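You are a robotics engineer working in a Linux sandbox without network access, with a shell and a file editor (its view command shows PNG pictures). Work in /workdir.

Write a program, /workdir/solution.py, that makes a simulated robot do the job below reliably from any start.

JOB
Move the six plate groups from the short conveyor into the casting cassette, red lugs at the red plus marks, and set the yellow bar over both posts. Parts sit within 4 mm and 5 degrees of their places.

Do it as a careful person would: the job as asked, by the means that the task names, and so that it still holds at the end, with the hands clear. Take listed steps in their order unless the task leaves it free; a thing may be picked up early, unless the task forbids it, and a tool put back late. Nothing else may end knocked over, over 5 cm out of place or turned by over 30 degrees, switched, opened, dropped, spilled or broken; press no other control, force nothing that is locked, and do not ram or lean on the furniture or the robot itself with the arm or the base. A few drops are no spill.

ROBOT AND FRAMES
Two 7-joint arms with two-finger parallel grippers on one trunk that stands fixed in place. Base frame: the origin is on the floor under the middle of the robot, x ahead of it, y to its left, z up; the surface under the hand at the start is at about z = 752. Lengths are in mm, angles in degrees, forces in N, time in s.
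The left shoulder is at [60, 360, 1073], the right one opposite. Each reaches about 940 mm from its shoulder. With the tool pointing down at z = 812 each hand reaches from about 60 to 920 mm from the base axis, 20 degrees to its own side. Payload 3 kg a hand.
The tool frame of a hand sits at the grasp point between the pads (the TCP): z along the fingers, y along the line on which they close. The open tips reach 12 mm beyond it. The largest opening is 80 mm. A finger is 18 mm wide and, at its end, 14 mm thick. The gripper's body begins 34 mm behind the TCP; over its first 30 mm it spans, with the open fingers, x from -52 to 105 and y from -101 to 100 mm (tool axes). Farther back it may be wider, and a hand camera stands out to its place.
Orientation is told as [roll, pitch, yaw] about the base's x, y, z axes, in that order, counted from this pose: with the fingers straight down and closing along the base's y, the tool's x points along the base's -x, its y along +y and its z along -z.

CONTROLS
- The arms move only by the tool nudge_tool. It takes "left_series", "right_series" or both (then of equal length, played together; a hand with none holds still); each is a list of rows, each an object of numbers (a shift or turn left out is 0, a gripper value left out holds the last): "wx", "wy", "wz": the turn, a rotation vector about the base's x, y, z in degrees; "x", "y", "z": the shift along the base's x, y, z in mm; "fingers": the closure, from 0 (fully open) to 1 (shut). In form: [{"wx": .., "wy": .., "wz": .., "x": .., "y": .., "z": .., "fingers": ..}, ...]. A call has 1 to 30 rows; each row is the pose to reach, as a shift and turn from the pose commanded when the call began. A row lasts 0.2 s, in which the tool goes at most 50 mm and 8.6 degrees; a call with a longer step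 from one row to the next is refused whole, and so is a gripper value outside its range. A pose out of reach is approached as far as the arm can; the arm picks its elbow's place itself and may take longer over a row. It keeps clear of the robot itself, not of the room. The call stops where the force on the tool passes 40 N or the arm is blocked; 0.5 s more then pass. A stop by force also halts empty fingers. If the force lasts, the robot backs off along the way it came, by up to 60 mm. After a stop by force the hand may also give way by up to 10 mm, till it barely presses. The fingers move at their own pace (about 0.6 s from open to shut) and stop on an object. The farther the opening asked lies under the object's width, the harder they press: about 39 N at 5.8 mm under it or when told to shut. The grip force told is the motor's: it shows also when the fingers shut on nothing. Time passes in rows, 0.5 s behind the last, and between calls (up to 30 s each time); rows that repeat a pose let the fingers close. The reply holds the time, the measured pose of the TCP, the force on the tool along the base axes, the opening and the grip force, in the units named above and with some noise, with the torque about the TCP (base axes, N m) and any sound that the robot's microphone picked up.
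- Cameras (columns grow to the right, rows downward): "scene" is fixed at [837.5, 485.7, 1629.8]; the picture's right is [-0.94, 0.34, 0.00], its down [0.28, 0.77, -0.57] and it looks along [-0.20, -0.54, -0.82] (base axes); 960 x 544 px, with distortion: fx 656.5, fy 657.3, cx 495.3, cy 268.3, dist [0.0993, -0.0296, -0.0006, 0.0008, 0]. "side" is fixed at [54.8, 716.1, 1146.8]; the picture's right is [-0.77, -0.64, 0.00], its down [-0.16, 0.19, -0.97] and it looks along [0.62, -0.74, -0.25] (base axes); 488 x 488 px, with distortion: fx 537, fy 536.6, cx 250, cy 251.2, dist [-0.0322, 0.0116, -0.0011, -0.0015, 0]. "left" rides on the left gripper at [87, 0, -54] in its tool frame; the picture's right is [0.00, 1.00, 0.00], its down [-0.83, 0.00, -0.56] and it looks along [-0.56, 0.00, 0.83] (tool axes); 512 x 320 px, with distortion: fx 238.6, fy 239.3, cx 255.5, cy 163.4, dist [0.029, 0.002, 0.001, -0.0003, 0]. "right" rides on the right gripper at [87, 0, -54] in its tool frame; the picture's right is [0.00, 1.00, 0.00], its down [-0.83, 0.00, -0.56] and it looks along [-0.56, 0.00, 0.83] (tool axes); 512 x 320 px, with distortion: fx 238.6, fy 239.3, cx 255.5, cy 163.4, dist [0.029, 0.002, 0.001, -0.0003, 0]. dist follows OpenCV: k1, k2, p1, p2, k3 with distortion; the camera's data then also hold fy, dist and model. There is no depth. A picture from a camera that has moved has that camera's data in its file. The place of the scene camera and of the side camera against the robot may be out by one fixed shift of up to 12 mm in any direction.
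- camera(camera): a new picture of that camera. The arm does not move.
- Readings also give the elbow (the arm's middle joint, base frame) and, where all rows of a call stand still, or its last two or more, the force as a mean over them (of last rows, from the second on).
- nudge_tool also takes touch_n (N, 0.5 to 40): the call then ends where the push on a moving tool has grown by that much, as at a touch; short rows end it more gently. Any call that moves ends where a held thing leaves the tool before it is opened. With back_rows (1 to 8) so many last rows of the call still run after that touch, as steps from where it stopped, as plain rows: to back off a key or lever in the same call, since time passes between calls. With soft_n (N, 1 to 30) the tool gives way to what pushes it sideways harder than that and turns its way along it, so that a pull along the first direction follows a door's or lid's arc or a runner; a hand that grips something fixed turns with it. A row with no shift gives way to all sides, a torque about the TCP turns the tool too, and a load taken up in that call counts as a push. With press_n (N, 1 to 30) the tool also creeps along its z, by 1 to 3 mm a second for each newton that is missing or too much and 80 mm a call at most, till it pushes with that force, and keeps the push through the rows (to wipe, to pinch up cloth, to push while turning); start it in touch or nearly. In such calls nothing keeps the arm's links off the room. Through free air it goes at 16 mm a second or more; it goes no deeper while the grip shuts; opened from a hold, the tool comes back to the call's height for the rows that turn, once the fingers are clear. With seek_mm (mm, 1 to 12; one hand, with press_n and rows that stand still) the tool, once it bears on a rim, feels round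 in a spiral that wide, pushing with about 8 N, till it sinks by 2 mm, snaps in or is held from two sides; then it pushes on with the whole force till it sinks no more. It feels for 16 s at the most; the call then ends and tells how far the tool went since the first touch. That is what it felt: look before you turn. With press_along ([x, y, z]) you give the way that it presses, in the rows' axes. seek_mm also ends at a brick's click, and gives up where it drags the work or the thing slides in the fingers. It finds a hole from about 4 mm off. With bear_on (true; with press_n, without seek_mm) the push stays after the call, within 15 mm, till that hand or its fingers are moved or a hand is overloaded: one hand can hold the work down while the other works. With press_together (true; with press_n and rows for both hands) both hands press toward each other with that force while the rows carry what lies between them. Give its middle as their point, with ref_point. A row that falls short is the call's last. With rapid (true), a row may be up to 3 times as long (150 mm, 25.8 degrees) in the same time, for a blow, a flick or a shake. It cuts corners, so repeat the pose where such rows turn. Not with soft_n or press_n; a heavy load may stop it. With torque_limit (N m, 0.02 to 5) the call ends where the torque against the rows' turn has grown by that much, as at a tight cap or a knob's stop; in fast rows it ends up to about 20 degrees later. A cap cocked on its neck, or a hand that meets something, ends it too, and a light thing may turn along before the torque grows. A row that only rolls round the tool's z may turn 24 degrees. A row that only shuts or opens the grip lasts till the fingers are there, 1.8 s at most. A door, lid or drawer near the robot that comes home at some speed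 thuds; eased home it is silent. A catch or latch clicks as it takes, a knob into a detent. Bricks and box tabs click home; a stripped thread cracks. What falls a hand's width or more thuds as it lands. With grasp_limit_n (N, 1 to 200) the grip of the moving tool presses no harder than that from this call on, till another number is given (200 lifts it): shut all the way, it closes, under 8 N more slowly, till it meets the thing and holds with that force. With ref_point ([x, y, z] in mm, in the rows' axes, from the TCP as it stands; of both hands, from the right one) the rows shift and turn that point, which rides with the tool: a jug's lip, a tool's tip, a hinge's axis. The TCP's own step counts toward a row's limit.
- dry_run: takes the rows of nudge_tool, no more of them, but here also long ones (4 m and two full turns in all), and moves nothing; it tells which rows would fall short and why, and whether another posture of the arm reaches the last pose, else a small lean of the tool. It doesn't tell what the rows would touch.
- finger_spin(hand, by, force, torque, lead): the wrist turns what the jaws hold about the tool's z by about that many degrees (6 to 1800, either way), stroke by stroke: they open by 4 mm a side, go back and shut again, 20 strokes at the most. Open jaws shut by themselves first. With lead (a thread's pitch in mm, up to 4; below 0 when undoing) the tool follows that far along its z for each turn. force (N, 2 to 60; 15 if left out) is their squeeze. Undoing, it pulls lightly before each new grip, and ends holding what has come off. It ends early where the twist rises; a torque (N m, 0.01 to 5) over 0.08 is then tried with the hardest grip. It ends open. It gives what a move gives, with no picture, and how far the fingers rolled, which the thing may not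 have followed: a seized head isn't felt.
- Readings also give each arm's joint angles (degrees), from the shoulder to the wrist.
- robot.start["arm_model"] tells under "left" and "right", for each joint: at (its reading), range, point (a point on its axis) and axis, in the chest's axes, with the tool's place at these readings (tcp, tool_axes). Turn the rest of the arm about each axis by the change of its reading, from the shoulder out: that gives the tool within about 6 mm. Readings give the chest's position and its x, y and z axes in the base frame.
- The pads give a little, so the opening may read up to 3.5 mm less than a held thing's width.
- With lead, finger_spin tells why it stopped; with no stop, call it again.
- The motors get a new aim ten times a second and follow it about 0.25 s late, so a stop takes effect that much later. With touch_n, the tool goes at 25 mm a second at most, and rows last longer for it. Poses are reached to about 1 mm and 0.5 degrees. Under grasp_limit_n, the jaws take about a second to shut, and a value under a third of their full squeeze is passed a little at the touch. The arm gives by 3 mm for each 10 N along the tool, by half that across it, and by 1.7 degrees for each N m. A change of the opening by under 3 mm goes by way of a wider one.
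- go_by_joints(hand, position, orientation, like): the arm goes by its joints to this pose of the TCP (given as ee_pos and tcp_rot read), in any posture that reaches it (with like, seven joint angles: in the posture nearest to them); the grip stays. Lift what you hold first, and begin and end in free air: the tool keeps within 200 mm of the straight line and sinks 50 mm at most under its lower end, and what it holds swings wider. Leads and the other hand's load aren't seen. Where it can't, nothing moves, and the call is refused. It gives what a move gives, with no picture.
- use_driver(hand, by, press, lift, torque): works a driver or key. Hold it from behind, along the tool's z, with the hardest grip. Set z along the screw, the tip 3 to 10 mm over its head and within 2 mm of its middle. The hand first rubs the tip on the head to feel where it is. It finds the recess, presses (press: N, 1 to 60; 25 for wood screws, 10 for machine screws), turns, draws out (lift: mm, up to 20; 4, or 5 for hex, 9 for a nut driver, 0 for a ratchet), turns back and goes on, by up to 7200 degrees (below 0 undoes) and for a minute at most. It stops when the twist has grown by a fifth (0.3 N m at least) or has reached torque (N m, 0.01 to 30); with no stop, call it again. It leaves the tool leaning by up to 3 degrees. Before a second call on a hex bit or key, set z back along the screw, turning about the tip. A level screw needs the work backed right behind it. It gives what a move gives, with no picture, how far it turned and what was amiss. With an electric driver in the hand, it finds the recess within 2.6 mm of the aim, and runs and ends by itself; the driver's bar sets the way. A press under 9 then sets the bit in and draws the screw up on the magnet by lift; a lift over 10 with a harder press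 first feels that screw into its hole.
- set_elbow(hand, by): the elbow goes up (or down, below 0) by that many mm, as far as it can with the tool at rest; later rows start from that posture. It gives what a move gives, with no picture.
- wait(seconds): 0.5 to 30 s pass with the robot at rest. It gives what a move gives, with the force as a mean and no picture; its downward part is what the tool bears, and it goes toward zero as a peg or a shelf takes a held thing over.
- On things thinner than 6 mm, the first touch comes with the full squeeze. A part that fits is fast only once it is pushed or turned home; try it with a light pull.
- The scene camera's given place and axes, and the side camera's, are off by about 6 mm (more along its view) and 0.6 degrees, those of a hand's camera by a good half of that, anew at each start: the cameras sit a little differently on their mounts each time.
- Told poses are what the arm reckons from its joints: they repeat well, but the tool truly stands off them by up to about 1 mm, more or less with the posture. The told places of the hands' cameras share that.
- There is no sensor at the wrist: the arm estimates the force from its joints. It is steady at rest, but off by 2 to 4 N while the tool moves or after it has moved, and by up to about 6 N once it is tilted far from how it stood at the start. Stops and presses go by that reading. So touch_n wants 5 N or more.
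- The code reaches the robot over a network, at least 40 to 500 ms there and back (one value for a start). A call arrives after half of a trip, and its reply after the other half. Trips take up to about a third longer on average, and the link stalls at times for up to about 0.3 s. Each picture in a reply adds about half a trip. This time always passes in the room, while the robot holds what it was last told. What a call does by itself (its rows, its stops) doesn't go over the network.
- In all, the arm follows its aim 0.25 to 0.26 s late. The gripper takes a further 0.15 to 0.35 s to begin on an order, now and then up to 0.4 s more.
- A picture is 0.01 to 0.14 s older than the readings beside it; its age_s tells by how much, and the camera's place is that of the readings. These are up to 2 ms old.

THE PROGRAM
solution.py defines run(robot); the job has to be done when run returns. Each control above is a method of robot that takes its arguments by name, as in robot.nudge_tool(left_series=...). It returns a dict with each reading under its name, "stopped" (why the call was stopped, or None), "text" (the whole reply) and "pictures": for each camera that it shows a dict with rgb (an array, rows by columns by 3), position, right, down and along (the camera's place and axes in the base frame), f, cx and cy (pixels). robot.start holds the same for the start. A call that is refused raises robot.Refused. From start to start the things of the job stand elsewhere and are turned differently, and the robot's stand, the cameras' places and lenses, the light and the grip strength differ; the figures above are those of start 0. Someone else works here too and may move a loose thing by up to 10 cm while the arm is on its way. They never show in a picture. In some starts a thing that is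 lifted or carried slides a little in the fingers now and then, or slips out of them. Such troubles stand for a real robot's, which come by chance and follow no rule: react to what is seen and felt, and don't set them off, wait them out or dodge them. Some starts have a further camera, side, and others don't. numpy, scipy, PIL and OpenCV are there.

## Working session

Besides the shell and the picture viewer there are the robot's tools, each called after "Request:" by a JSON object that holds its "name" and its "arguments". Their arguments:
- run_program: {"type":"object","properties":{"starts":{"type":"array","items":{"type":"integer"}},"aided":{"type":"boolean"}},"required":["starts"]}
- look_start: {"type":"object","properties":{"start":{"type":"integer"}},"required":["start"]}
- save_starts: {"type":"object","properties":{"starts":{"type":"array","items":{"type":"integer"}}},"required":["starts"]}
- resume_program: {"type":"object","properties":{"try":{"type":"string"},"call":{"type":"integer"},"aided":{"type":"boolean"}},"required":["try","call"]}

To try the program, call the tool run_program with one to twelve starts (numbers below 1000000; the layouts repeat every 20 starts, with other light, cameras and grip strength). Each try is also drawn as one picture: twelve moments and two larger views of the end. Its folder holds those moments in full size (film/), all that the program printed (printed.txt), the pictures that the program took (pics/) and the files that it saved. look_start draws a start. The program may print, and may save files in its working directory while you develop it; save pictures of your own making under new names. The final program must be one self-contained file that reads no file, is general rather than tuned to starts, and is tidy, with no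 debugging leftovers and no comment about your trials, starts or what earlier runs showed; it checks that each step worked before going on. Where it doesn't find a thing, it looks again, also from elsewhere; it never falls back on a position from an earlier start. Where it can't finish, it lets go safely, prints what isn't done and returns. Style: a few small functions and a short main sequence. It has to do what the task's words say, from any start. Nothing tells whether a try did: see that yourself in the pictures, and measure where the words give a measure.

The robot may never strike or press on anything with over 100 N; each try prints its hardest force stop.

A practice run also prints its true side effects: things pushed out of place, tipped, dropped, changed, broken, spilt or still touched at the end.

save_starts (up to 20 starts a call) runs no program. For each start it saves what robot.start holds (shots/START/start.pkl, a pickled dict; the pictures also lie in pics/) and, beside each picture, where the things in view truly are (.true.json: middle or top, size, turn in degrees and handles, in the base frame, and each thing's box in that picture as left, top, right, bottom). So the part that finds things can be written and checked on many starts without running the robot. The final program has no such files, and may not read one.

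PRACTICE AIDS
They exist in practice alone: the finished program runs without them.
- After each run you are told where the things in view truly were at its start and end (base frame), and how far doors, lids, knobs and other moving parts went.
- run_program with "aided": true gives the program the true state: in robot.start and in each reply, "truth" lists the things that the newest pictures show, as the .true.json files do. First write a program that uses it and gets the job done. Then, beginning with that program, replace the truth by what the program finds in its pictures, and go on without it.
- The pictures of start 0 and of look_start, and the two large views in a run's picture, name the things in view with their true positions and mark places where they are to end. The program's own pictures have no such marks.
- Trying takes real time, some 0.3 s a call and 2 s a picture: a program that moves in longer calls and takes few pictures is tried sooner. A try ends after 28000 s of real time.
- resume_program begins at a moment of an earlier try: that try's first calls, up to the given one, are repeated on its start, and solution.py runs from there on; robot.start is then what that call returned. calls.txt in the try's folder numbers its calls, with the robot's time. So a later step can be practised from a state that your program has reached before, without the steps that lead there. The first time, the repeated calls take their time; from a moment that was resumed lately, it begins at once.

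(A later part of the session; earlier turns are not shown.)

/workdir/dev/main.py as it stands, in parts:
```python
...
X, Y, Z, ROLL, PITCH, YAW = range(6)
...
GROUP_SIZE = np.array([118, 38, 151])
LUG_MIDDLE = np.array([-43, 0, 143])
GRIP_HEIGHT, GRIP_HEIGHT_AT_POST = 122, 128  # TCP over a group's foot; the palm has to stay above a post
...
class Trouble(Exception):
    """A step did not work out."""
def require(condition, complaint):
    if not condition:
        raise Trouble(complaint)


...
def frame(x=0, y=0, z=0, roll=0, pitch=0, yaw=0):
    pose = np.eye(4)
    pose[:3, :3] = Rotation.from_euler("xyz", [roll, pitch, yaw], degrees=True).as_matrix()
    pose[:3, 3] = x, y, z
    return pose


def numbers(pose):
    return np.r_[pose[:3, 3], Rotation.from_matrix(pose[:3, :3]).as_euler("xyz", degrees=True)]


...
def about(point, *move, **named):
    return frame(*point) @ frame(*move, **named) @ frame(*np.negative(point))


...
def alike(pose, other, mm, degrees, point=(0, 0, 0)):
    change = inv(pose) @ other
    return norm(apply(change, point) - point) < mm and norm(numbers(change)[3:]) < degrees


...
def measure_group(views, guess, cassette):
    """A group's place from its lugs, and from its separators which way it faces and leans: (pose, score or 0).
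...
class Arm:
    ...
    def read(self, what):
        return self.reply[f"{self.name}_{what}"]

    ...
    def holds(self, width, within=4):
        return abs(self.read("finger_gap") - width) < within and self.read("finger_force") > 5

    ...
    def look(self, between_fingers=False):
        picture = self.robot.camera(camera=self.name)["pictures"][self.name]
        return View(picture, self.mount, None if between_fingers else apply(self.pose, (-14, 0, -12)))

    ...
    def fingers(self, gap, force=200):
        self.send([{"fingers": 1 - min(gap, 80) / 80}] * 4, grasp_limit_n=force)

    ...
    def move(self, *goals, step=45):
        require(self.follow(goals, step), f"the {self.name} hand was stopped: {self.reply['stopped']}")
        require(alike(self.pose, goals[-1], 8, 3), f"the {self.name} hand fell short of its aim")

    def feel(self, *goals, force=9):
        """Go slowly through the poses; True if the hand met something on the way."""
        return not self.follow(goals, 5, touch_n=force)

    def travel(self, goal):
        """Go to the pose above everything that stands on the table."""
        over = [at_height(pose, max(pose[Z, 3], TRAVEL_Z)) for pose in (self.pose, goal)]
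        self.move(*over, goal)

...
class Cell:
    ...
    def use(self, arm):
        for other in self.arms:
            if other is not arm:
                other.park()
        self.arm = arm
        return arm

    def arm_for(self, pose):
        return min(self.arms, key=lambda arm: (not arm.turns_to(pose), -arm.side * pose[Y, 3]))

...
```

```bash
cd /workdir && wc -l dev/main.py && sed -n 1,420p dev/main.py
```

```text
772 dev/main.py
"""Load six plate groups into the casting cassette and set the hold-down bar over its posts.

Poses are 4 x 4 matrices in mm. The cassette's frame lies in the middle of its base plate's top, y along the
row of pockets. A group's frame lies in the middle of its foot, red lugs toward -x. The bar's frame lies in
the middle of its underside, x along it. A hand's frame lies at the TCP, z up, the camera toward -x.
"""
from collections import namedtuple
from itertools import product

import cv2
import numpy as np
from numpy.linalg import inv, norm
from scipy import ndimage
from scipy.optimize import least_squares, linear_sum_assignment
from scipy.spatial.transform import Rotation

X, Y, Z, ROLL, PITCH, YAW = range(6)

TABLE_Z = 740
PLATE_Z = 752  # top of the cassette's base plate; the heights below count from it
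POCKET_Y = 80 * (np.arange(6) - 2.5)
MARK_X, FIN_X, POST_Y = 81.3, 154, 270
BELT_TOP, WALL_TOP, FIN_TOP, POST_SHOULDER, POST_TOP = 46, 50, 110, 136, 162
GROUP_SIZE = np.array([118, 38, 151])
LUG_MIDDLE = np.array([-43, 0, 143])
GRIP_HEIGHT, GRIP_HEIGHT_AT_POST = 122, 128  # TCP over a group's foot; the palm has to stay above a post
HANDLE_HEIGHT, HANDLE_WIDTH = 44, 18
PALM_HALF_LENGTH, PALM_HEIGHT = 101, 34
BAR_WAIT_X = -169  # here the palm passes beside the loaded cassette
CLEARANCE = 7  # under a carried group
TRAVEL_Z = PLATE_Z + 250

# A thing as the cameras see it: boxes (low and high corner) that either have its colour or hide it, and the
# number of waves by which glare may vary that colour along its length.
Model = namedtuple("Model", "colour pivot shown hiding glare", defaults=[0])
LUGS = Model("red", LUG_MIDDLE, [[(-50, y - 1.15, 136.3), (-35.6, y + 1.15, 150.1)] for y in range(-14, 15, 7)], [])
SEPARATORS = Model("blue", LUG_MIDDLE, [[(-59, -17, 0), (59, 17, 131)]], LUGS.shown)
BAR = Model("yellow", (0, 0, 6), [[(-290.5, -14, 0), (290.5, 14, 12)]],
            [[(x - 4, -4, 11.9), (x + 4, 4, 12)] for x in (-POST_Y, POST_Y)]
            + [[(x - 6, -7, 12), (x + 6, 7, 40)] for x in (-56, 56)] + [[(-62, -9, 40), (62, 9, 52)]], glare=4)


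class Trouble(Exception):
    """A step did not work out."""


def require(condition, complaint):
    if not condition:
        raise Trouble(complaint)


# ---------------------------------------------------------------- geometry

def frame(x=0, y=0, z=0, roll=0, pitch=0, yaw=0):
    pose = np.eye(4)
    pose[:3, :3] = Rotation.from_euler("xyz", [roll, pitch, yaw], degrees=True).as_matrix()
    pose[:3, 3] = x, y, z
    return pose


def numbers(pose):
    return np.r_[pose[:3, 3], Rotation.from_matrix(pose[:3, :3]).as_euler("xyz", degrees=True)]


def apply(pose, points):
    return np.asarray(points, float) @ pose[:3, :3].T + pose[:3, 3]


def about(point, *move, **named):
    return frame(*point) @ frame(*move, **named) @ frame(*np.negative(point))


def at_height(pose, z):
    return frame(z=z - pose[Z, 3]) @ pose


def alike(pose, other, mm, degrees, point=(0, 0, 0)):
    change = inv(pose) @ other
    return norm(apply(change, point) - point) < mm and norm(numbers(change)[3:]) < degrees


def levelled(pose, point, degrees):
    """The pose set upright about the point if it leans by less than that, else as it is."""
    roll, pitch, yaw = numbers(pose)[3:]
    if np.hypot(roll, pitch) > degrees:
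        return pose
    return frame(*apply(pose, point), yaw=yaw) @ frame(*np.negative(point))


def plane(half_x, half_y, step):
    x, y = np.meshgrid(np.arange(-half_x, half_x + 0.1, step), np.arange(-half_y, half_y + 0.1, step), indexing="ij")
    return np.stack([x, y, 0 * x], -1)


# ---------------------------------------------------------------- pictures

class View:
    """A hand camera's picture. The rows from the fingertips on, if these are given, count as hidden."""

    def __init__(self, picture, mount, fingertips=None):
        self.told = np.eye(4)
        self.told[:3] = np.transpose([picture[key] for key in ("right", "down", "along", "position")])
        self.pose = self.told @ mount
        self.focal = np.array([picture["f"], picture.get("fy", picture["f"])])
        self.centre = np.array([picture["cx"], picture["cy"]])
        self.dist = np.array(picture.get("dist", np.zeros(5)), float)
        rows = None if fingertips is None else int(self.pixels(fingertips)[1])
        r, g, b = np.moveaxis(picture["rgb"][:rows].astype(np.float32), 2, 0)
        light = (r + g + b) / 3 + 20
        self.chroma = {"red": r - g, "yellow": g - b, "blue": b - g}
        self.hue = {"red": (r - np.maximum(g, b)) / light, "yellow": (np.minimum(r, g) - b) / light,
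                    "blue": (b - np.maximum(r, g)) / light}
        lens = np.vstack([np.c_[np.diag(self.focal), self.centre], [0, 0, 1]])
        grid = np.indices(r.shape, float)[::-1].reshape(2, -1).T
        self.rays = np.float32(np.c_[cv2.undistortPoints(grid[:, None], lens, self.dist)[:, 0], np.ones(r.size)])

    def pixels(self, points):
        seen = apply(inv(self.pose), points)
        x, y = np.moveaxis(np.clip(seen[..., :2] / np.maximum(seen[..., 2:], 1), -2, 2), -1, 0)
        k1, k2, p1, p2, k3 = self.dist
        r = x * x + y * y
        gain = 1 + r * (k1 + r * (k2 + r * k3)) + 2 * (p1 * y + p2 * x)
        return np.stack([x * gain + p2 * r, y * gain + p1 * r], -1) * self.focal + self.centre

    def sample(self, colour, points, blur=0):
        """How pure that colour is where the points show; NaN where they don't."""
        where = np.moveaxis(self.pixels(points), -1, 0)[::-1]
        return ndimage.map_coordinates(ndimage.gaussian_filter(self.hue[colour], blur), where, order=1, cval=np.nan)


def agreed(views, colour, points, blur=0):
    """The least of that colour that any view shows at the points; 0 where fewer than two show them."""
    samples = np.array([view.sample(colour, points, blur) for view in views])
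    return np.where(np.isfinite(samples).sum(0) > 1, np.fmin.reduce(samples), 0)


def box_faces(view, pose, boxes, rays, blur):
    """How much of each ray's blurred pixel the boxes' visible faces cover, indexed [face axis, box, ray]."""
    camera = np.float32(inv(pose) @ view.pose)
    rays = camera[:3, :3] @ rays.T * np.float32(0.85 * view.focal[0] / blur)
    corners = np.float32(boxes) - camera[:3, 3]
    faces = np.clip(0, corners[:, 0], corners[:, 1])

    def between_edges(axis, across):
        face, edges = faces[:, axis, None, None], corners[:, :, across, None]
        sides = np.tanh((rays[across] * face - rays[axis] * edges) * (np.sign(face) / np.hypot(face, edges + 1e-3)))
        return np.maximum(sides[:, 0] - sides[:, 1], 0) / 2

    return np.array([between_edges(axis, axis - 1) * between_edges(axis, axis - 2) for axis in range(3)])


def render(view, pose, model, rays, blur):
    """The share of the model's coloured faces in each ray's pixel, indexed [face axis, ray]."""
    faces = box_faces(view, pose, model.shown + model.hiding, rays, blur)
    picture = np.zeros_like(faces[:, 0])
    for box in np.argsort(-norm(apply(pose, np.mean(model.shown, 1)) - view.pose[:3, 3], axis=1)):
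        picture = picture * (1 - faces[:, box].sum(0)) + faces[:, box]
    return picture * np.prod(1 - faces[:, len(model.shown):].sum(0), 0)


def comparison(view, pose, model, scale):
    """A function that tells how the model at a pose near this one differs from the view, blurred by scale mm."""
    low, high = np.min(model.shown, (0, 1)), np.max(model.shown, (0, 1))
    margin = (2 * scale + 4) * np.array([1, 0.3 if model is SEPARATORS else 1, 1])  # neighbours are blue as well
    near = np.flatnonzero(box_faces(view, pose, [[low - margin, high + margin]], view.rays, 0.5).sum((0, 1)) > 0.5)
    if len(near) < 100:
        return None
    near = np.random.default_rng(0).permutation(near)[:1500 if scale else 6000]
    rays = view.rays[near]
    blur = scale * view.focal[0] / norm(apply(pose, (low + high) / 2) - view.pose[:3, 3])
    seen = ndimage.gaussian_filter(view.chroma[model.colour], blur).ravel()[near]
    by_faces = scale < 1 or model is SEPARATORS
    trust = 1 - 0.8 * (scale < 1) * render(view, pose, model, rays, 1.5)[Y]  # flanks are shaded unevenly
    seen = (seen - seen.mean()) / (seen.std() + 1e-3) * trust
    along = rays @ (inv(view.pose) @ pose)[:3, X] / norm(rays, axis=1)
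    glare = np.cos(np.outer(np.arange(model.glare) + 1, np.pi * (along - along.min()) / np.ptp(along)))

    def misfit(moved):
        faces = render(view, moved, model, rays, np.hypot(blur, 1))
        whole = faces.sum(0)
        shades = np.transpose(np.vstack([faces if by_faces else whole, glare * whole, np.ones(len(rays))]) * trust)
        return seen - shades @ np.linalg.lstsq(shades, seen, rcond=1e-3)[0]

    return misfit


def fit(views, model, pose, free, scales=(5, 2, 0.7, 0)):
    """Move the model along its free axes, coarse to fine, till it looks like the views: (pose, match up to 1)."""
    axes = np.eye(6)[list(free)]
    for scale in scales:
        misfits = [misfit for view in views if (misfit := comparison(view, pose, model, scale))]
        if not misfits:
            return pose, 0

        def moved(step):
            return pose @ about(model.pivot, *step @ axes)

        def errors(step):
            return np.concatenate([misfit(moved(step)) for misfit in misfits])

        step = np.zeros(len(axes))
        stiffness = 0.01 + 0.1 * scale * (np.array(free) >= ROLL)
        for _ in range(8):
            error = errors(step)
            slopes = np.array([errors(step + 0.1 * unit) - error for unit in np.eye(len(axes))]) / 0.1
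            weighted = slopes / (1 + 4 * error ** 2)
            change = np.linalg.solve(weighted @ slopes.T + np.diag(stiffness), -weighted @ error - stiffness * step)
            step += change / max(1, abs(change).max() / (scale + 2))
            if abs(change).max() < 0.03 + scale / 20:
                break
        pose, match = moved(step), 1 - np.mean(errors(step) ** 2)
    return pose, match


def best_fit(fits):
    return max(fits, key=lambda pose_and_match: pose_and_match[1])


def best_match(picture, spots, shape, yaws):
    """Slide and turn shape(x, y), a pattern of weights, over a picture sampled at the spots: (score, spot, yaw)."""
    grid = plane(320, 320, norm(spots[0, 1] - spots[0, 0]))
    found = []
    for yaw in yaws:
        weights = shape(*np.moveaxis(apply(frame(yaw=-yaw), grid)[..., :2], 2, 0))
        score = cv2.filter2D(np.float32(picture), -1, weights / weights.clip(0).sum(), borderType=cv2.BORDER_CONSTANT)
        found.append((score.max(), tuple(spots.reshape(-1, 3)[score.argmax()]), yaw))
    return max(found)


# ---------------------------------------------------------------- finding things

def find_cassette(views):
    """The rough pose of the cassette by its red end walls, and at which end of each pocket (+-1) they are."""
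    spots = plane(360, 600, 4) + (520, 0, PLATE_Z + WALL_TOP)
    red = agreed(views, "red", spots).clip(0, 0.7)

    def by_turns(first):
        def walls(x, y):
            pocket = abs(y[..., None] - POCKET_Y) < 27
            return (abs(abs(x) - 64) < 5) * np.sign(x) * (pocket @ ends)
        ends = first * (-1) ** np.arange(6)
        return *best_match(red, spots, walls, range(-30, 31, 2)), tuple(ends)

    score, (x, y, _), yaw, red_ends = max(by_turns(1), by_turns(-1))
    require(score > 0.25, "the cassette is not to be seen")
    return frame(x, y, PLATE_Z, yaw=yaw), red_ends


def find_mark(view, mark):
    """The pixel of the red plus that lies within 28 mm of that pose, if all of it shows."""
    x, y, _ = abs(plane(12, 12, 0.5)).T
    cross = ndimage.gaussian_filter(np.float32((np.minimum(x, y) < 2.3) & (np.maximum(x, y) < 9.3)), 2)
    patch = np.nan_to_num(view.sample("red", apply(mark, plane(42, 42, 0.5))))
    contrast = cv2.matchTemplate(patch, cross, cv2.TM_CCOEFF) / (cross.var() * cross.size)
    score = cv2.matchTemplate(patch, cross, cv2.TM_CCOEFF_NORMED) * (contrast > 0.15)
    peak = np.maximum(score - score.max() + 0.1, 0)
    if score.max() < 0.85 or peak[[0, -1]].any() or peak[:, [0, -1]].any():
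        return None
    return view.pixels(apply(mark, [*np.multiply(ndimage.center_of_mass(peak), 0.5) - 30, 0]))


def calibrate(views_by_hand, cassette, red_ends):
    """The exact pose of the cassette and how each camera sits on its hand, both from the plus marks."""
    marks = [(end * MARK_X, y, 0.5) for end, y in zip(red_ends, POCKET_Y)]
    sightings = [(hand, view, mark, pixel) for hand, views in enumerate(views_by_hand) for view in views
                 for mark in marks if (pixel := find_mark(view, cassette @ frame(*mark))) is not None]
    for hand in (0, 1):
        ends = [np.sign(mark[X]) for seen_by, _, mark, _ in sightings if seen_by == hand]
        require(min(ends.count(1), ends.count(-1)) >= 2, "too few plus marks are to be seen")
    spread = np.r_[50, 50, 0.3, 10, np.tile([3, 3, 3, 0.5, 0.5, 0.5], 2)]

    def unpack(values):
        return cassette @ frame(*values[:3], yaw=values[3]), [frame(*values[4:10]), frame(*values[10:])]

    def errors(values):
        pose, mounts = unpack(values)
        for hand, view, _, _ in sightings:
            view.pose = view.told @ mounts[hand]
        misses = [view.pixels(apply(pose, mark)) - pixel for _, view, mark, pixel in sightings]
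        return np.r_[np.ravel(misses), 0.3 * values / spread]

    result = least_squares(errors, 0 * spread, loss="soft_l1", f_scale=0.4)
    require(np.median(abs(result.fun)) < 0.5, "the plus marks do not agree")
    return unpack(result.x)


def sits_in(views, pocket):
    pose, match = fit(views, LUGS, pocket, (X, Y, Z, YAW), scales=(2, 0.7, 0))
    return match > 0.63 and alike(pose, pocket, 6, 5, LUG_MIDDLE)


def lies_on_posts(views, seat):
    pose, match = fit(views, BAR, seat, range(6), scales=(2, 0))
    holes = [(-POST_Y, 0, 0), (POST_Y, 0, 0)]
    misses = abs(apply(inv(seat) @ pose, holes) - holes)
    return match > 0.6 and (misses < (5, 5, (POST_TOP - POST_SHOULDER) / 2)).all()


def measure_group(views, guess, cassette):
    """A group's place from its lugs, and from its separators which way it faces and leans: (pose, score or 0).

    Red things that lie lower than lugs do, and the pictures on the leaflet behind the conveyor, do not count.
    """
    lugs, match = fit(views, LUGS, guess, range(6), scales=(10, 5, 2, 0.7, 0))
    x, _, z = apply(inv(cassette) @ lugs, LUG_MIDDLE)
    if match < 0.7 or x > 260 or not 115 < z < 215:
        return lugs, 0
    on_belt = x > 110 and abs(z - LUG_MIDDLE[Z] - BELT_TOP) < 5
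    leans = [(0, 0)] if on_belt else product((0, numbers(lugs)[ROLL]), (-25, 0, 25))
    guesses = (levelled(lugs, LUG_MIDDLE, 180) @ about(LUG_MIDDLE, 0, 0, 0, *lean) @ about(LUG_MIDDLE, yaw=yaw)
               for lean, yaw in product(leans, (0, 180)))
    body, blue = best_fit(fit(views, SEPARATORS, guess, (ROLL, PITCH), scales=(3, 2)) for guess in guesses)
    group, red = fit(views, LUGS, levelled(body, LUG_MIDDLE, 180 if on_belt else 4), (X, Y, Z, YAW))
    score = max(match, red) + blue / 2
    return group, score * (score > 1)


def find_groups(views, cassette):
    """The poses of the groups, the clearest first, starting from red spots on which the views agree."""
    heights = np.arange(108, 210, 6)[:, None] * (0, 0, 1)
    spots = apply(cassette, plane(240, 420, 4)[:, :, None] + heights + (20, 0, 0))
    red = agreed(views, "red", spots, blur=2)
    peaks = (red == ndimage.maximum_filter(red, 9)) & (red > 0.25)
    found = []
    for spot in spots[peaks]:
        guesses = (frame(*spot, yaw=yaw) @ frame(*-LUG_MIDDLE) for yaw in range(0, 180, 45))
        guess, _ = best_fit(fit(views, LUGS, guess, (X, Y, Z, YAW), scales=(10, 5, 2)) for guess in guesses)
        found.append(measure_group(views, guess, cassette))
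    groups = []
    for pose, score in sorted(found, key=lambda candidate: -candidate[1]):
        if score and not any(alike(pose, other, 25, 999, LUG_MIDDLE) for other in groups):
            groups.append(levelled(pose, LUG_MIDDLE, 180))
    return groups


def find_bar(views, cassette):
    def strip(x, y):
        return (abs(x) < 290) * ((abs(y) < 14) - 0.5 * (abs(abs(y) - 26) < 7)) - (abs(x) < 55) * (abs(y) < 8)

    found = []
    for top in (0, 75, POST_SHOULDER + 20):
        spots = plane(320, 280, 4) + apply(cassette, (0, 0, top))
        _, spot, yaw = best_match(agreed(views, "yellow", spots).clip(0, 0.8), spots, strip, range(0, 180, 2))
        found.append(fit(views, BAR, frame(*spot, yaw=yaw) @ frame(z=-12), range(6), scales=(10, 5, 2, 0)))
    bar, match = best_fit(found)
    require(match > 0.6, "the bar is not to be seen")
    roll, pitch, yaw = numbers(bar)[3:]
    flat, flat_match = fit(views, BAR, frame(*bar[:2, 3], TABLE_Z, yaw=yaw), (X, Y, YAW), scales=(5, 2, 0))
    if flat_match > match - 0.03:
        return flat
    require(abs(roll) < 40, "the bar lies on its side")
    return frame(*bar[:3, 3], roll * (abs(roll) > 6), pitch * (abs(pitch) > 1.5), yaw)


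# ---------------------------------------------------------------- the robot

class Arm:
    def __init__(self, robot, name):
        self.robot, self.name, self.reply = robot, name, robot.start
        self.side = 1 if name == "left" else -1
        self.mount = np.eye(4)

    def read(self, what):
        return self.reply[f"{self.name}_{what}"]

    @property
    def pose(self):
        return frame(*self.read("ee_pos"), *self.read("tcp_rot"))

    def holds(self, width, within=4):
        return abs(self.read("finger_gap") - width) < within and self.read("finger_force") > 5

    def wound(self, pose):
        """The pose's numbers, with the yaw counted the way that this wrist gets there."""
        values = numbers(pose)
        values[YAW] = self.side * ((self.side * values[YAW] + 232) % 360 - 232)
        return values

    def turns_to(self, pose):
        return -205 < self.side * self.wound(pose)[YAW] < 100

    def look(self, between_fingers=False):
        picture = self.robot.camera(camera=self.name)["pictures"][self.name]
        return View(picture, self.mount, None if between_fingers else apply(self.pose, (-14, 0, -12)))

    def send(self, rows, **limits):
        try:
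            self.reply = self.robot.nudge_tool(**{f"{self.name}_series": rows}, **limits)
        except self.robot.Refused as refusal:
            raise Trouble(f"a move was refused: {refusal}")
        return not self.reply["stopped"]

    def fingers(self, gap, force=200):
        self.send([{"fingers": 1 - min(gap, 80) / 80}] * 4, grasp_limit_n=force)

    def follow(self, goals, step, **limits):
        """Go through the poses on straight lines, easing in and out; False if the arm was stopped."""
        path = [self.wound(self.pose)]
        for goal in goals:
            way = self.wound(goal) - path[-1]
            count = int(max(norm(way[:3]) / step, abs(way[3:]).sum() / 8)) + 1
            path += list(path[-1] + np.convolve(np.ones(count), np.ones(3)).cumsum()[:, None] / (3 * count) * way)
        poses = [frame(*values) for values in path + path[-1:]]
        for first in range(0, len(poses) - 1, 30):
            start, rows = poses[first], []
            for pose in poses[first + 1:first + 31]:
                turn = Rotation.from_matrix(pose[:3, :3] @ start[:3, :3].T).as_rotvec(degrees=True)
                rows.append(dict(zip(("x", "y", "z", "wx", "wy", "wz"), np.r_[(pose - start)[:3, 3], turn].tolist())))
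            if not self.send(rows, **limits):
                return False
        return True

    def move(self, *goals, step=45):
        require(self.follow(goals, step), f"the {self.name} hand was stopped: {self.reply['stopped']}")
        require(alike(self.pose, goals[-1], 8, 3), f"the {self.name} hand fell short of its aim")

    def feel(self, *goals, force=9):
        """Go slowly through the poses; True if the hand met something on the way."""
        return not self.follow(goals, 5, touch_n=force)
```

```bash
cd /workdir && sed -n 420,900p dev/main.py; cat dev/wrap.py; cat dev/hook_out.py
```

```text
    def travel(self, goal):
        """Go to the pose above everything that stands on the table."""
        over = [at_height(pose, max(pose[Z, 3], TRAVEL_Z)) for pose in (self.pose, goal)]
        self.move(*over, goal)

    def park(self):
        rest = frame(400, 520 * self.side, 1180)
        if not alike(self.pose, rest, 10, 5):
            self.travel(rest)

    def let_go(self):
        """Set down what is in the hand, if anything, and rise."""
        self.send([{"z": 0}] * 3)
        if self.holds(40, within=33):
            self.feel(at_height(self.pose, PLATE_Z + 25))
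            self.fingers(self.read("finger_gap") + 16)
        self.follow([at_height(self.pose, max(self.pose[Z, 3], TRAVEL_Z + 50))], 25)


class Cell:
    """The two arms, of which one works at a time, and the cassette once it is found."""

    def __init__(self, robot):
        self.arms = [Arm(robot, "left"), Arm(robot, "right")]
        self.cassette, self.pockets = None, []
        self.views, self.overviews = None, 0

    def use(self, arm):
        for other in self.arms:
            if other is not arm:
                other.park()
        self.arm = arm
        return arm

    def arm_for(self, pose):
        return min(self.arms, key=lambda arm: (not arm.turns_to(pose), -arm.side * pose[Y, 3]))

    def tour(self, origin, stations):
        """The views of the left and of the right hand from poses given for the left one; the right mirrors them."""
        views = {}
        for arm in sorted(self.arms, key=lambda arm: arm is not self.arm):
            self.use(arm)
            for x, y, z, pitch, yaw in stations:
                arm.travel(origin @ frame(x, y * arm.side, z, 0, pitch, yaw * arm.side))
                views.setdefault(arm, []).append(arm.look())
        return [views[arm] for arm in self.arms]

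    def overview(self):
        """Four views of the work place; new ones, from somewhat other places, once the last are discarded."""
        if not self.views:
            x, y = [(0, 0), (-25, 30), (10, 40), (-45, -10)][self.overviews % 4]
            stations = [(60 + x, 170 + y, 420, 8, 0), (-10 + x, 160 + y, 530, 10, 0)]
            self.views = sum(self.tour(self.cassette, stations), [])
            self.overviews += 1
        return self.views


# ---------------------------------------------------------------- the groups

def outline(group):
    """Points around the group as seen from above, all at the height of its top."""
    points = apply(group, plane(1, 1, 0.25).reshape(-1, 1, 3) * GROUP_SIZE / 2 + np.outer((0, 1), (0, 0, GROUP_SIZE[Z])))
    points[..., Z] = points[..., Z].max()
    return points.reshape(-1, 3)


def highest_within(pose, half_sizes, obstacles):
    inside = (abs(apply(inv(pose), obstacles)[:, :2]) < half_sizes).all(1)
    return obstacles[inside, Z].max(initial=0)


def carry_route(cell, group, pocket, obstacles):
    """Poses for the held group's foot: up and over the conveyor's fins, then on the lowest way to above the pocket.

    It goes around what is tall, and comes in at a slant so that the pocket's walls would bear it if it slid.
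    """
    cassette = cell.cassette
    x0, y0 = apply(inv(cassette), group[:3, 3])[:2]
    y1 = apply(inv(cassette), pocket[:3, 3])[Y]
    yaw0, yaw1 = (cell.arm.wound(pose)[YAW] - numbers(cassette)[YAW] for pose in (group, pocket))

    def level(*route):
        steps = np.linspace(route[:-1], route[1:], 12).reshape(-1, 3)
        top = max(highest_within(cassette @ frame(x, y, yaw=yaw), GROUP_SIZE[:2] / 2 + 7, obstacles) for x, y, yaw in steps)
        return max(WALL_TOP, top - cassette[Z, 3]) + CLEARANCE

    out = [(x0, y0, yaw0), (min(x0, FIN_X - 69), y0, yaw0)]
    routes = []
    for slant, aside, mouth in product((20, -20, 0), (0, 15, -15, 40, -40), (y1, (y0 + y1) / 2)):
        nearly = yaw1 + np.clip(yaw0 + slant - yaw1, -30, 30)
        route = [out[1], (min(x0, 65), mouth, yaw0 + slant), (0, y1 + aside, yaw0 + slant), (0, y1 + aside, nearly),
                 (0, y1, yaw1)]
        routes.append((level(*route) // 20, slant == 0, abs(np.diff(route, axis=0)).sum(), route))
    route = min(routes)[-1]
    low = level(*route)
    over_fins = [cassette @ frame(x, y, max(level(*out), low), yaw=yaw) for x, y, yaw in out]
    across = [cassette @ frame(x, y, low, yaw=yaw) for x, y, yaw in route[1:]]
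    return over_fins + [frame(z=15) @ across[0]], across


def pick_group(cell, group, grip_height):
    """Look at the group from close by till it stands where it is expected, and grip it."""
    arm = cell.use(cell.arm_for(group))
    arm.fingers(60)
    for _ in range(4):
        expected = group
        arm.travel(expected @ frame(-45, 0, 202))
        group, score = measure_group([arm.look()], expected, cell.cassette)
        require(score, "a group is not where it was")
        if alike(group, expected, 8, 8, LUG_MIDDLE):
            break
    else:
        raise Trouble("the looks at a group do not agree")
    grip = group @ frame(z=grip_height)
    arm.move(group @ frame(z=GROUP_SIZE[Z] + 10), step=25)
    arm.feel(grip, force=12)
    require(alike(arm.pose, grip, 6, 3), "the hand met something over a group")
    arm.fingers(0)
    require(arm.holds(GROUP_SIZE[Y]), "the fingers missed a group")
    return arm


def group_in_hand(arm, expected):
    """The pose of the held group in the hand's frame; between the pads it can only slide and pitch."""
    seen, match = fit([arm.look(between_fingers=True)], LUGS, arm.pose @ expected, (X, Y, Z, PITCH, YAW))
    require(match > 0.6 and arm.holds(GROUP_SIZE[Y]), "a group is no longer in the hand")
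    held = inv(arm.pose) @ seen
    x, _, z = apply(held, LUG_MIDDLE)
    return levelled(frame(x, 0, z, pitch=numbers(held)[PITCH]) @ frame(*-LUG_MIDDLE), LUG_MIDDLE, 2)


def seat_group(arm, pocket, held):
    """Lower the held group into the pocket below it, a little to one side if it catches on the rim."""
    for x, y in (0, 0), (0, 0), (3, 0), (-3, 0), (0, 2.5), (0, -2.5):
        held = group_in_hand(arm, held)
        over = pocket @ frame(x, y, WALL_TOP + CLEARANCE) @ inv(held)
        arm.move(over, step=20)
        arm.feel(*(pocket @ frame(x, y, z) @ inv(held) for z in (3, -2)))
        require(arm.holds(GROUP_SIZE[Y]), "a group is no longer in the hand")
        if (inv(pocket) @ arm.pose @ held)[Z, 3] < 10:
            arm.fingers(52)
            arm.move(at_height(arm.pose, TRAVEL_Z), step=30)
            require(sits_in([arm.look()], pocket), "a group does not sit in its pocket")
            return
        arm.move(over, step=10)
    arm.move(over @ frame(yaw=20))
    raise Trouble("a group does not go into its pocket")


def move_group(cell, group, pocket, obstacles):
    """Take the group to its pocket; if it touches down on the way, see how it now sits in the hand and go on."""
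    at_post = abs(apply(inv(cell.cassette), pocket[:3, 3])[Y]) > POST_Y - PALM_HALF_LENGTH - 20
    grip_height = GRIP_HEIGHT_AT_POST if at_post else GRIP_HEIGHT
    arm, held = pick_group(cell, group, grip_height), frame(z=-grip_height)
    for _ in range(4):
        group = arm.pose @ held
        out, across = ([foot @ inv(held) for foot in leg] for leg in carry_route(cell, group, pocket, obstacles))
        arm.move(at_height(arm.pose, out[0][Z, 3] + min(abs(numbers(group)[PITCH]), 25)), *out, step=25)
        if not arm.feel(*across):
            return seat_group(arm, pocket, held)
        arm.fingers(0)
        held = group_in_hand(arm, held)
    raise Trouble("a group does not get across the cassette")


def load_groups(cell):
    """True if all pockets are seen to be filled; else move the groups that are to be found into the empty ones."""
    views = cell.overview()
    filled, empty = [], []
    for pocket in cell.pockets:
        (filled if sits_in(views, pocket) else empty).append(pocket)
    if not empty:
        return True
    loose = [group for group in find_groups(views, cell.cassette)
             if not any(alike(group, pocket, 25, 999, LUG_MIDDLE) for pocket in filled)][:len(empty)]
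    require(len(loose) == len(empty), "not all six groups are to be seen")
    detours = [[(inv(pocket) @ group)[Y, 3] ** 2 for pocket in empty] for group in loose]
    jobs = [(loose[group], empty[pocket]) for group, pocket in zip(*linear_sum_assignment(detours))]
    posts = [(x, y + side * POST_Y, POST_TOP) for x, y, side in product((-8, 0, 8), (-10, 10), (-1, 1))]
    fins = plane(35, 320, 10).reshape(-1, 3) + (FIN_X + 35, 0, FIN_TOP)

    def around(job):
        others = filled + [other[0] for other in jobs if other is not job]
        return np.vstack([apply(cell.cassette, np.r_[posts, fins])] + [outline(group) for group in others])

    def urgency(job):
        """First those with room for the fingers and a free pocket; of these strays, then those to be turned."""
        group, pocket = job
        arm = cell.arm_for(group)
        crowded = (highest_within(group, (15, 50), around(job)) > group[Z, 3] + FIN_TOP
                   or highest_within(pocket, GROUP_SIZE[:2] / 2 + 4, around(job)) > 0)
        on_conveyor = (inv(cell.cassette) @ group)[X, 3] > 150
        return crowded, on_conveyor, alike(group, pocket, 999, 45), arm is not cell.arm, abs(pocket[Y, 3] - cell.cassette[Y, 3])

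    while jobs:
        job = min(jobs, key=urgency)
        move_group(cell, *job, around(job))
        jobs = [other for other in jobs if other is not job]
        filled.append(job[1])
    return False


# ---------------------------------------------------------------- the bar

def facing(arm, bar):
    """The bar's pose with the end in front that suits this wrist."""
    return min(bar, bar @ frame(yaw=180), key=lambda pose: abs(arm.wound(pose)[YAW] + 90 * arm.side))


def confirm_bar(arm, bar):
    """The bar's exact pose from close by, if it lies where it is expected."""
    seen, match = fit([arm.look()], BAR, bar, (X, Y, YAW))
    require(match > 0.6 and alike(seen, bar, 8, 3), "the bar is not where it should be")
    return seen


def grip_bar(cell, bar, lean=0, force=200):
    """Grip the handle with the nearer hand, leaned away from the cassette: (arm, the bar's pose in the hand)."""
    arm = cell.use(cell.arms[int(bar[Y, 3] + cell.cassette[Y, 3] < 0)])
    bar, handle = facing(arm, bar), frame(z=HANDLE_HEIGHT + lean / 15, roll=lean * arm.side)
    arm.fingers(HANDLE_WIDTH + 26)
    arm.travel(frame(z=130) @ bar @ handle)
    grip = confirm_bar(arm, bar) @ handle
    arm.move(frame(z=30) @ grip, step=20)
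    require(not arm.feel(grip, force=12), "the hand met something over the bar")
    arm.fingers(0, force)
    require(arm.holds(HANDLE_WIDTH + lean / 5, within=6), "the fingers missed the bar's handle")
    return arm, inv(handle)


def release_bar(arm):
    arm.fingers(HANDLE_WIDTH + 26)
    arm.move(at_height(arm.pose, max(arm.pose[Z, 3] + 100, TRAVEL_Z)), step=30)


def in_the_palms_way(cell, bar):
    """Whether groups in the cassette would keep the upright hand from the bar's handle."""
    x, y, z = apply(inv(cell.cassette), bar[:3, 3])
    return z < WALL_TOP and abs(y) < POST_Y and BAR_WAIT_X + 5 < x < 0


def shift_bar(cell, bar, lean):
    """Move the bar away from the cassette: just off the table with the hand upright, or sliding with it leaned."""
    arm, held = grip_bar(cell, bar, lean, force=15 if lean else 200)
    _, y, z = apply(inv(cell.cassette), bar[:3, 3])
    goal = facing(arm, cell.cassette @ frame(BAR_WAIT_X, y, z, yaw=90))
    lift = frame(z=1 if lean else 6)
    arm.move(lift @ arm.pose, lift @ goal @ inv(held), step=10)
    if not lean:
        arm.feel(frame(z=-5) @ goal @ inv(held), force=7)
    release_bar(arm)
    return confirm_bar(arm, goal)


def make_room(cell):
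    """True once the bar lies where the hand can take it beside the loaded cassette."""
    bar = find_bar(cell.overview(), cell.cassette)
    if in_the_palms_way(cell, bar):
        bar = shift_bar(cell, bar, lean=0)
    return not in_the_palms_way(cell, bar)


def thread_bar(arm, seat, held):
    """Lower the held bar over the posts below it, a little to one side if it catches on them."""
    for x, y, yaw in (0, 0, 0), (0, 0, 0.5), (0, 0, -0.5), (0, 2.5, 0), (0, -2.5, 0), (3, 0, 0), (-3, 0, 0):
        seen, match = fit([arm.look()], BAR._replace(glare=0), arm.pose @ held, (X, Y, Z), scales=(5, 2, 0))
        require(match > 0.6 and arm.holds(HANDLE_WIDTH), "the bar is no longer in the hand")
        slide, _, rise = (inv(arm.pose @ held) @ seen)[:3, 3]
        aim = seat @ frame(x - slide * (abs(slide) > 2), y, -rise, yaw=yaw) @ inv(held)
        over = frame(z=POST_TOP - POST_SHOULDER + 12) @ aim
        arm.move(over, step=10)
        arm.feel(frame(z=-5) @ aim, force=7)
        require(arm.holds(HANDLE_WIDTH), "the bar is no longer in the hand")
        if arm.pose[Z, 3] - aim[Z, 3] < 7:
            return release_bar(arm)
        arm.move(over, step=10)
    raise Trouble("the bar does not go over the posts")


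def set_bar(cell):
    """True if the bar is seen on the posts over six seated groups; else carry it there."""
    views = cell.overview()
    seat = cell.cassette @ frame(z=POST_SHOULDER, yaw=90)
    if lies_on_posts(views, seat):
        require(all(sits_in(views, pocket) for pocket in cell.pockets), "not all groups are seen in their pockets")
        return True
    bar = find_bar(views, cell.cassette)
    x, y, _ = apply(inv(cell.cassette), bar[:3, 3])
    if in_the_palms_way(cell, bar):
        leans = np.radians(np.arange(31, 60))
        clear = PALM_HALF_LENGTH * np.cos(leans) - PALM_HEIGHT * np.sin(leans) < -x - GROUP_SIZE[X] / 2 - 6
        require(clear.any(), "the bar lies too close to the groups")
        shift_bar(cell, bar, lean=np.degrees(leans[clear.argmax()]))
        return False
    arm, held = grip_bar(cell, bar)
    bar, seat = arm.pose @ held, facing(arm, seat)
    over = at_height(seat, cell.cassette[Z, 3] + POST_TOP + 14)
    beside = frame(*apply(cell.cassette, (max(x, -95), y, 0))[:2], over[Z, 3], *numbers(bar)[3:])
    lifted = at_height(bar, max(bar[Z, 3] + 10, cell.cassette[Z, 3] + 90))
    arm.move(*(pose @ inv(held) for pose in (lifted, at_height(beside, max(beside[Z, 3], lifted[Z, 3])), over)), step=20)
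    thread_bar(arm, seat, held)
    return False


# ---------------------------------------------------------------- the job

def locate_cassette(cell):
    """Find the cassette from high up, then measure it and the cameras from around it."""
    x, y = [(450, 0), (400, -100), (500, 100), (400, 100), (500, -100)][cell.overviews % 5]
    cell.overviews += 1
    rough, red_ends = find_cassette(sum(cell.tour(frame(x, y, PLATE_Z), [(0, 170, 500, 12, 0)]), []))
    stations = [(-60, 60, 320, 20, 0), (-75, 60, 250, 0, 0), (-90, 150, 280, 0, -90), (75, 60, 260, 0, -180)]
    cell.cassette, mounts = calibrate(cell.tour(rough, stations), rough, red_ends)
    for arm, mount in zip(cell.arms, mounts):
        arm.mount = mount
    cell.pockets = [cell.cassette @ frame(y=y, yaw=180 * (end > 0)) for end, y in zip(red_ends, POCKET_Y)]
    cell.overviews = 0
    return True


def clear_hands(cell):
    cell.use(cell.arm).park()
    return True


def persist(cell, step, attempts):
    """Repeat the step, each time with new views, till it reports that its result is there to be seen."""
    for _ in range(attempts):
        try:
            if step(cell):
                return True
        except Trouble as trouble:
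            print(f"Looking again: {trouble}")
            cell.arm.let_go()
        cell.views = None
    return False


def run(robot):
    cell = Cell(robot)
    if not persist(cell, locate_cassette, 5):
        print("Not done: the cassette was not found; no group is loaded and the bar is not set.")
    else:
        persist(cell, make_room, 3)
        if not persist(cell, load_groups, 14):
            print("Not done: not all groups sit in the cassette, and the bar is not set.")
        elif not persist(cell, set_bar, 8):
            print("Not done: the groups were loaded, but the bar is not seen over them on both posts.")
        else:
            print("Done: six groups sit in the cassette and the bar lies over both posts.")
    persist(cell, clear_hands, 2)


# ======================= development wrapper (not part of the program) =======================
import pickle, sys, time, traceback
_LOG, _TXT, _SEEN = [], [], {}
_DROPS = {}
def _things(r): return [t for t in r.get('truth', []) if 'plate group' in t['name'] or 'hold-down' in t['name']]
def _where():
    names = [f.name for f in traceback.extract_stack() if f.name in globals() and not f.name.startswith('_') and f.name not in ('run', 'persist')]
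    return '/'.join(names)
class _Spy:
    def __init__(s, robot):
        s.robot, s.Refused = robot, robot.Refused
        s.start = {k: v for k, v in robot.start.items() if k != 'truth'}; s.last = {h: robot.start for h in ('left', 'right')}; s.t = 0; s.n = 0; s.count = {}
    def note(s, r):
        for t in _things(r):
            key = (t['name'][:4], tuple(t['centre']), t['yaw'], t['tilt'])
            if key not in _SEEN: _SEEN[key] = 1; _TXT.append('      truth ' + str(key))
    def nudge_tool(s, **kw):
        h = 'left' if 'left_series' in kw else 'right'; w = _where(); s.n += 1
        kw = _hook(s, h, w, kw)
        r = dict(s.robot.nudge_tool(**kw)); s.last[h] = r
        if s.count.pop('fake', 0): r['stopped'] = 'DROP by the wrapper'
        s.t = r['time_s']
        extra = {k[:30]: str(v)[:110] for k, v in r.items() if not k.startswith(('left_', 'right_', 'chest', 'stop')) and k not in ('text', 'time_s', 'stopped', 'truth', 'pictures') and 'allow' not in k}
        _TXT.append(f"{s.t} #{s.n} {w} {h} n{len(kw[h+'_series'])} {r[h+'_ee_pos']} {r[h+'_tcp_rot']} F {r[h+'_contact_force']} gap {r[h+'_finger_gap']} {r[h+'_finger_force']} {(r['stopped'] or '')[:100]} {extra or ''}")
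        s.note(r)
        return {k: v for k, v in r.items() if k != 'truth'}
    def camera(s, camera):
        r = s.robot.camera(camera=camera); l = s.last[camera]; s.n += 1
        _LOG.append(dict(tag=_where(), cam=camera, pic=r['pictures'][camera], truth=r.get('truth'), pose=np.r_[l[camera + '_ee_pos'], l[camera + '_tcp_rot']], t=s.t))
        _TXT.append(f"{s.t} #{s.n} picture {len(_LOG)-1} {_where()}"); s.note(r)
        return {k: v for k, v in r.items() if k != 'truth'}
def _hook(s, h, w, kw): return kw
_fit, _calibrate, _run, _route = fit, calibrate, run, carry_route
def fit(views, model, pose, free, **kw):
    p, m = _fit(views, model, pose, free, **kw)
    if 'find_groups' not in _where(): _TXT.append(f"   fit {_where()} {model.colour} {m:.2f} centre {apply(p, (0, 0, 26 if model.colour == 'yellow' else 75.5)).round(1).tolist()} {numbers(p)[3:].round(1).tolist()} moved {numbers(inv(pose) @ p).round(1).tolist()}")
    return p, m
_measure = measure_group
def measure_group(*a, **kw):
    p, m = _measure(*a, **kw)
    if m: _TXT.append(f"   group {_where()} {m:.2f} centre {apply(p, (0, 0, 75.5)).round(1).tolist()} {numbers(p)[3:].round(1).tolist()}")
    return p, m
def calibrate(*a):
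    c, m = _calibrate(*a); _LOG[0]['cal'] = (c, dict(left=m[0], right=m[1]), a[2])
    _TXT.append(f"   cal {numbers(c).round(2).tolist()} {[numbers(x).round(2).tolist() for x in m]}")
    return c, m
def carry_route(cell, *a):
    r = _route(cell, *a); _TXT.append('   route ' + str([numbers(inv(cell.cassette) @ p)[[0, 1, 2, 5]].round().astype(int).tolist() for p in r[0] + r[1]])); return r
def run(robot):
    spy = _Spy(robot); t0 = time.process_time()
    try: _run(spy)
    finally:
        pickle.dump(_LOG, open('log.pkl', 'wb')); open('trace.txt', 'w').write('\n'.join(_TXT)); print('cpu', round(time.process_time() - t0), 'pictures', len(_LOG))

def _hook(s, h, w, kw):
    rows = kw[h + '_series']
    if not w.endswith('move_group') or 'touch_n' in kw or 'fingers' in rows[0]: return kw
    c = _LOG[0]['cal'][0]; p0 = np.array(s.last[h][h + '_ee_pos']); P = apply(inv(c), p0 + [[r['x'], r['y'], r['z']] for r in rows])
    key = round(P[0, 1] / 100 + 0.5)
    if P[0, 0] < 150 or key in s.count: return kw
    s.count[key] = 1
    rng = s.count.setdefault('rng', np.random.default_rng(int(abs(s.start['left_ee_pos'][0]) * 10)))
    k = int(rng.choice(np.flatnonzero((P[:, 0] < 140) & (np.arange(len(P)) < len(P) - 2))))
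    rows = [dict(r) for r in rows[:k + 3]]; rows += [dict(rows[-1]) for _ in range(2)]
    rows[k]['fingers'] = 1 - 46 / 80; rows[k + 3]['fingers'] = 1
    _TXT.append(f'   DROP at {P[k].round()}'); s.count['fake'] = 1
    return {h + '_series': rows}
```

```bash
cd /workdir && python - <<'E'
s=open('dev/main.py').read()
old=s[s.index('def pick_group'):s.index('def group_in_hand')]
new='''def over_group(group, x, z):
    """A pose for the hand at the group. It does not lean sideways with it, as the palm would meet the neighbours."""
    return group @ about((0, 0, GRIP_HEIGHT), roll=-numbers(group)[ROLL]) @ frame(x, 0, z)


def pick_group(cell, group, grip_height):
    """Look at the group from close by till it stands where it is expected, and grip it."""
    arm = cell.use(cell.arm_for(group))
    for _ in range(4):
        expected = group
        arm.travel(over_group(expected, -45, 202))
        group, score = measure_group([arm.look()], expected, cell.cassette)
        require(score, "a group is not where it was")
        if alike(group, expected, 8, 8, LUG_MIDDLE):
            break
    else:
        raise Trouble("the looks at a group do not agree")
    grip = over_group(group, 0, grip_height)
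    arm.move(over_group(group, 0, GROUP_SIZE[Z] + 10), step=25)
    arm.feel(grip, force=12)
    require(alike(arm.pose, grip, 6, 3), "the hand met something over a group")
    arm.fingers(0)
    require(arm.holds(GROUP_SIZE[Y]), "the fingers missed a group")
    return arm


'''.replace("    for _ in range(4):\n        expected","    arm.fingers(60)\n    for _ in range(4):\n        expected")
s=s.replace(old,new)
open('dev/main.py','w').write(s)
E
cat dev/main.py dev/wrap.py dev/hook_out.py > solution.py; python -c "import ast;ast.parse(open('solution.py').read())"; cat dev/t26.py; ls runs; cat dev/tr.sh
```

```text
from ds import *
import main
_f=main.fit; rec=[]
def spy(v,mod,p,free,**k):
    r=_f(v,mod,p,free,**k); rec.append((mod.colour,r[1],r[0])); return r
main.fit=spy
def strays(c,es):
    TT={tuple(t['centre']):t for e in es for t in e['truth'] if 'plate group' in t['name']}.values()
    return [t for t in TT if not ((abs((p:=apply(inv(c),t['centre']))[0]-190)<15 and t['tilt']<2) or (abs(p[0])<5 and abs(p[2]-75)<3))]
n=0; done=set()
for r,L,c,m in [*runs('011_start11'),*runs('014*')]:
    for i,e in enumerate(L):
        tags=[x['tag'] for x in L[i:i+4]]; over=tags==['load_groups']*4 and (L[i-1]['tag']!='load_groups' or (r=='014_start0' and i in(89,93,97)))
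        close=e['tag'].endswith('pick_group') and L[i-1]['tag']!=e['tag']
        if not(over or close): continue
        es=L[i:i+4] if over else [e]
        for t in strays(c,es):
            g0=frame(*e['pose'])@frame(45,0,-202)
            if close and norm(apply(g0,(0,0,75.5))-t['centre'])>60: continue
            key=(r,tuple(t['centre']),over,i if r=='014_start0' else 0)
            if key in done: continue
            done.add(key); n+=1
            if n%2!=int(sys.argv[1]): continue
            views=[V(x,m) for x in es]
            if over:
                k=t['tilt']; g0,_=best_fit(_f(views,LUGS,frame(*t['centre'],a,b,t['yaw'])@frame(z=-75.5),(X,Y,Z,YAW),scales=(5,2)) for a,b in ((k,0),(-k,0),(0,k),(0,-k))[:4 if k>4 else 1]); g0=levelled(g0,LUG_MIDDLE,180)
            rec.clear(); g,s=measure_group(views,g0,c)
            B=[x for x in rec if x[0]=='blue']; b=[max([x[1] for x in B[k::2]],default=0) for k in (0,1)]
            print('over ' if over else 'close',r[2:].replace('start',''),i,f"s {s:.2f} lug {rec[0][1]:.2f} roll {numbers(rec[0][2])[3]:3.0f} blue {b[0]:.2f}/{b[1]:.2f} err {norm(apply(g,(0,0,75.5))-t['centre']):4.1f}",round((numbers(g)[5]-t['yaw']+180)%360-180),'lean',numbers(g)[3:5].round().astype(int),t['tilt'])
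002_start12
003_start0
004_start0
005_start0
006_start0
006_start12
007_start1
007_start12
007_start2
007_start3
007_start4
007_start5
007_start6
007_start7
008_start10
008_start11
008_start12
008_start4
008_start8
008_start9
009_start0
010_start11
010_start12
010_start4
010_start9
011_start11
011_start12
011_start2
011_start4
011_start5
011_start9
012_start11
012_start13
012_start14
012_start15
012_start16
012_start17
012_start18
012_start5
013_start19
013_start21
013_start23
013_start26
013_start27
013_start28
014_start0
014_start1
014_start3
#!/bin/bash
# usage: tr.sh RUN pattern before after
sed 's/load_groups\///; s/move_group\///; s/stopped in row \([0-9]*\) ([a-z]* hand): the force on the tool changed.*/TOUCH \1/; s/stopped in row \([0-9]*\) ([a-z]* hand): the held thing left.*/LEFTTOOL \1/' runs/$1/trace.txt | grep -B${3:-0} -A${4:-0} -E "$2" | cut -c1-190
```

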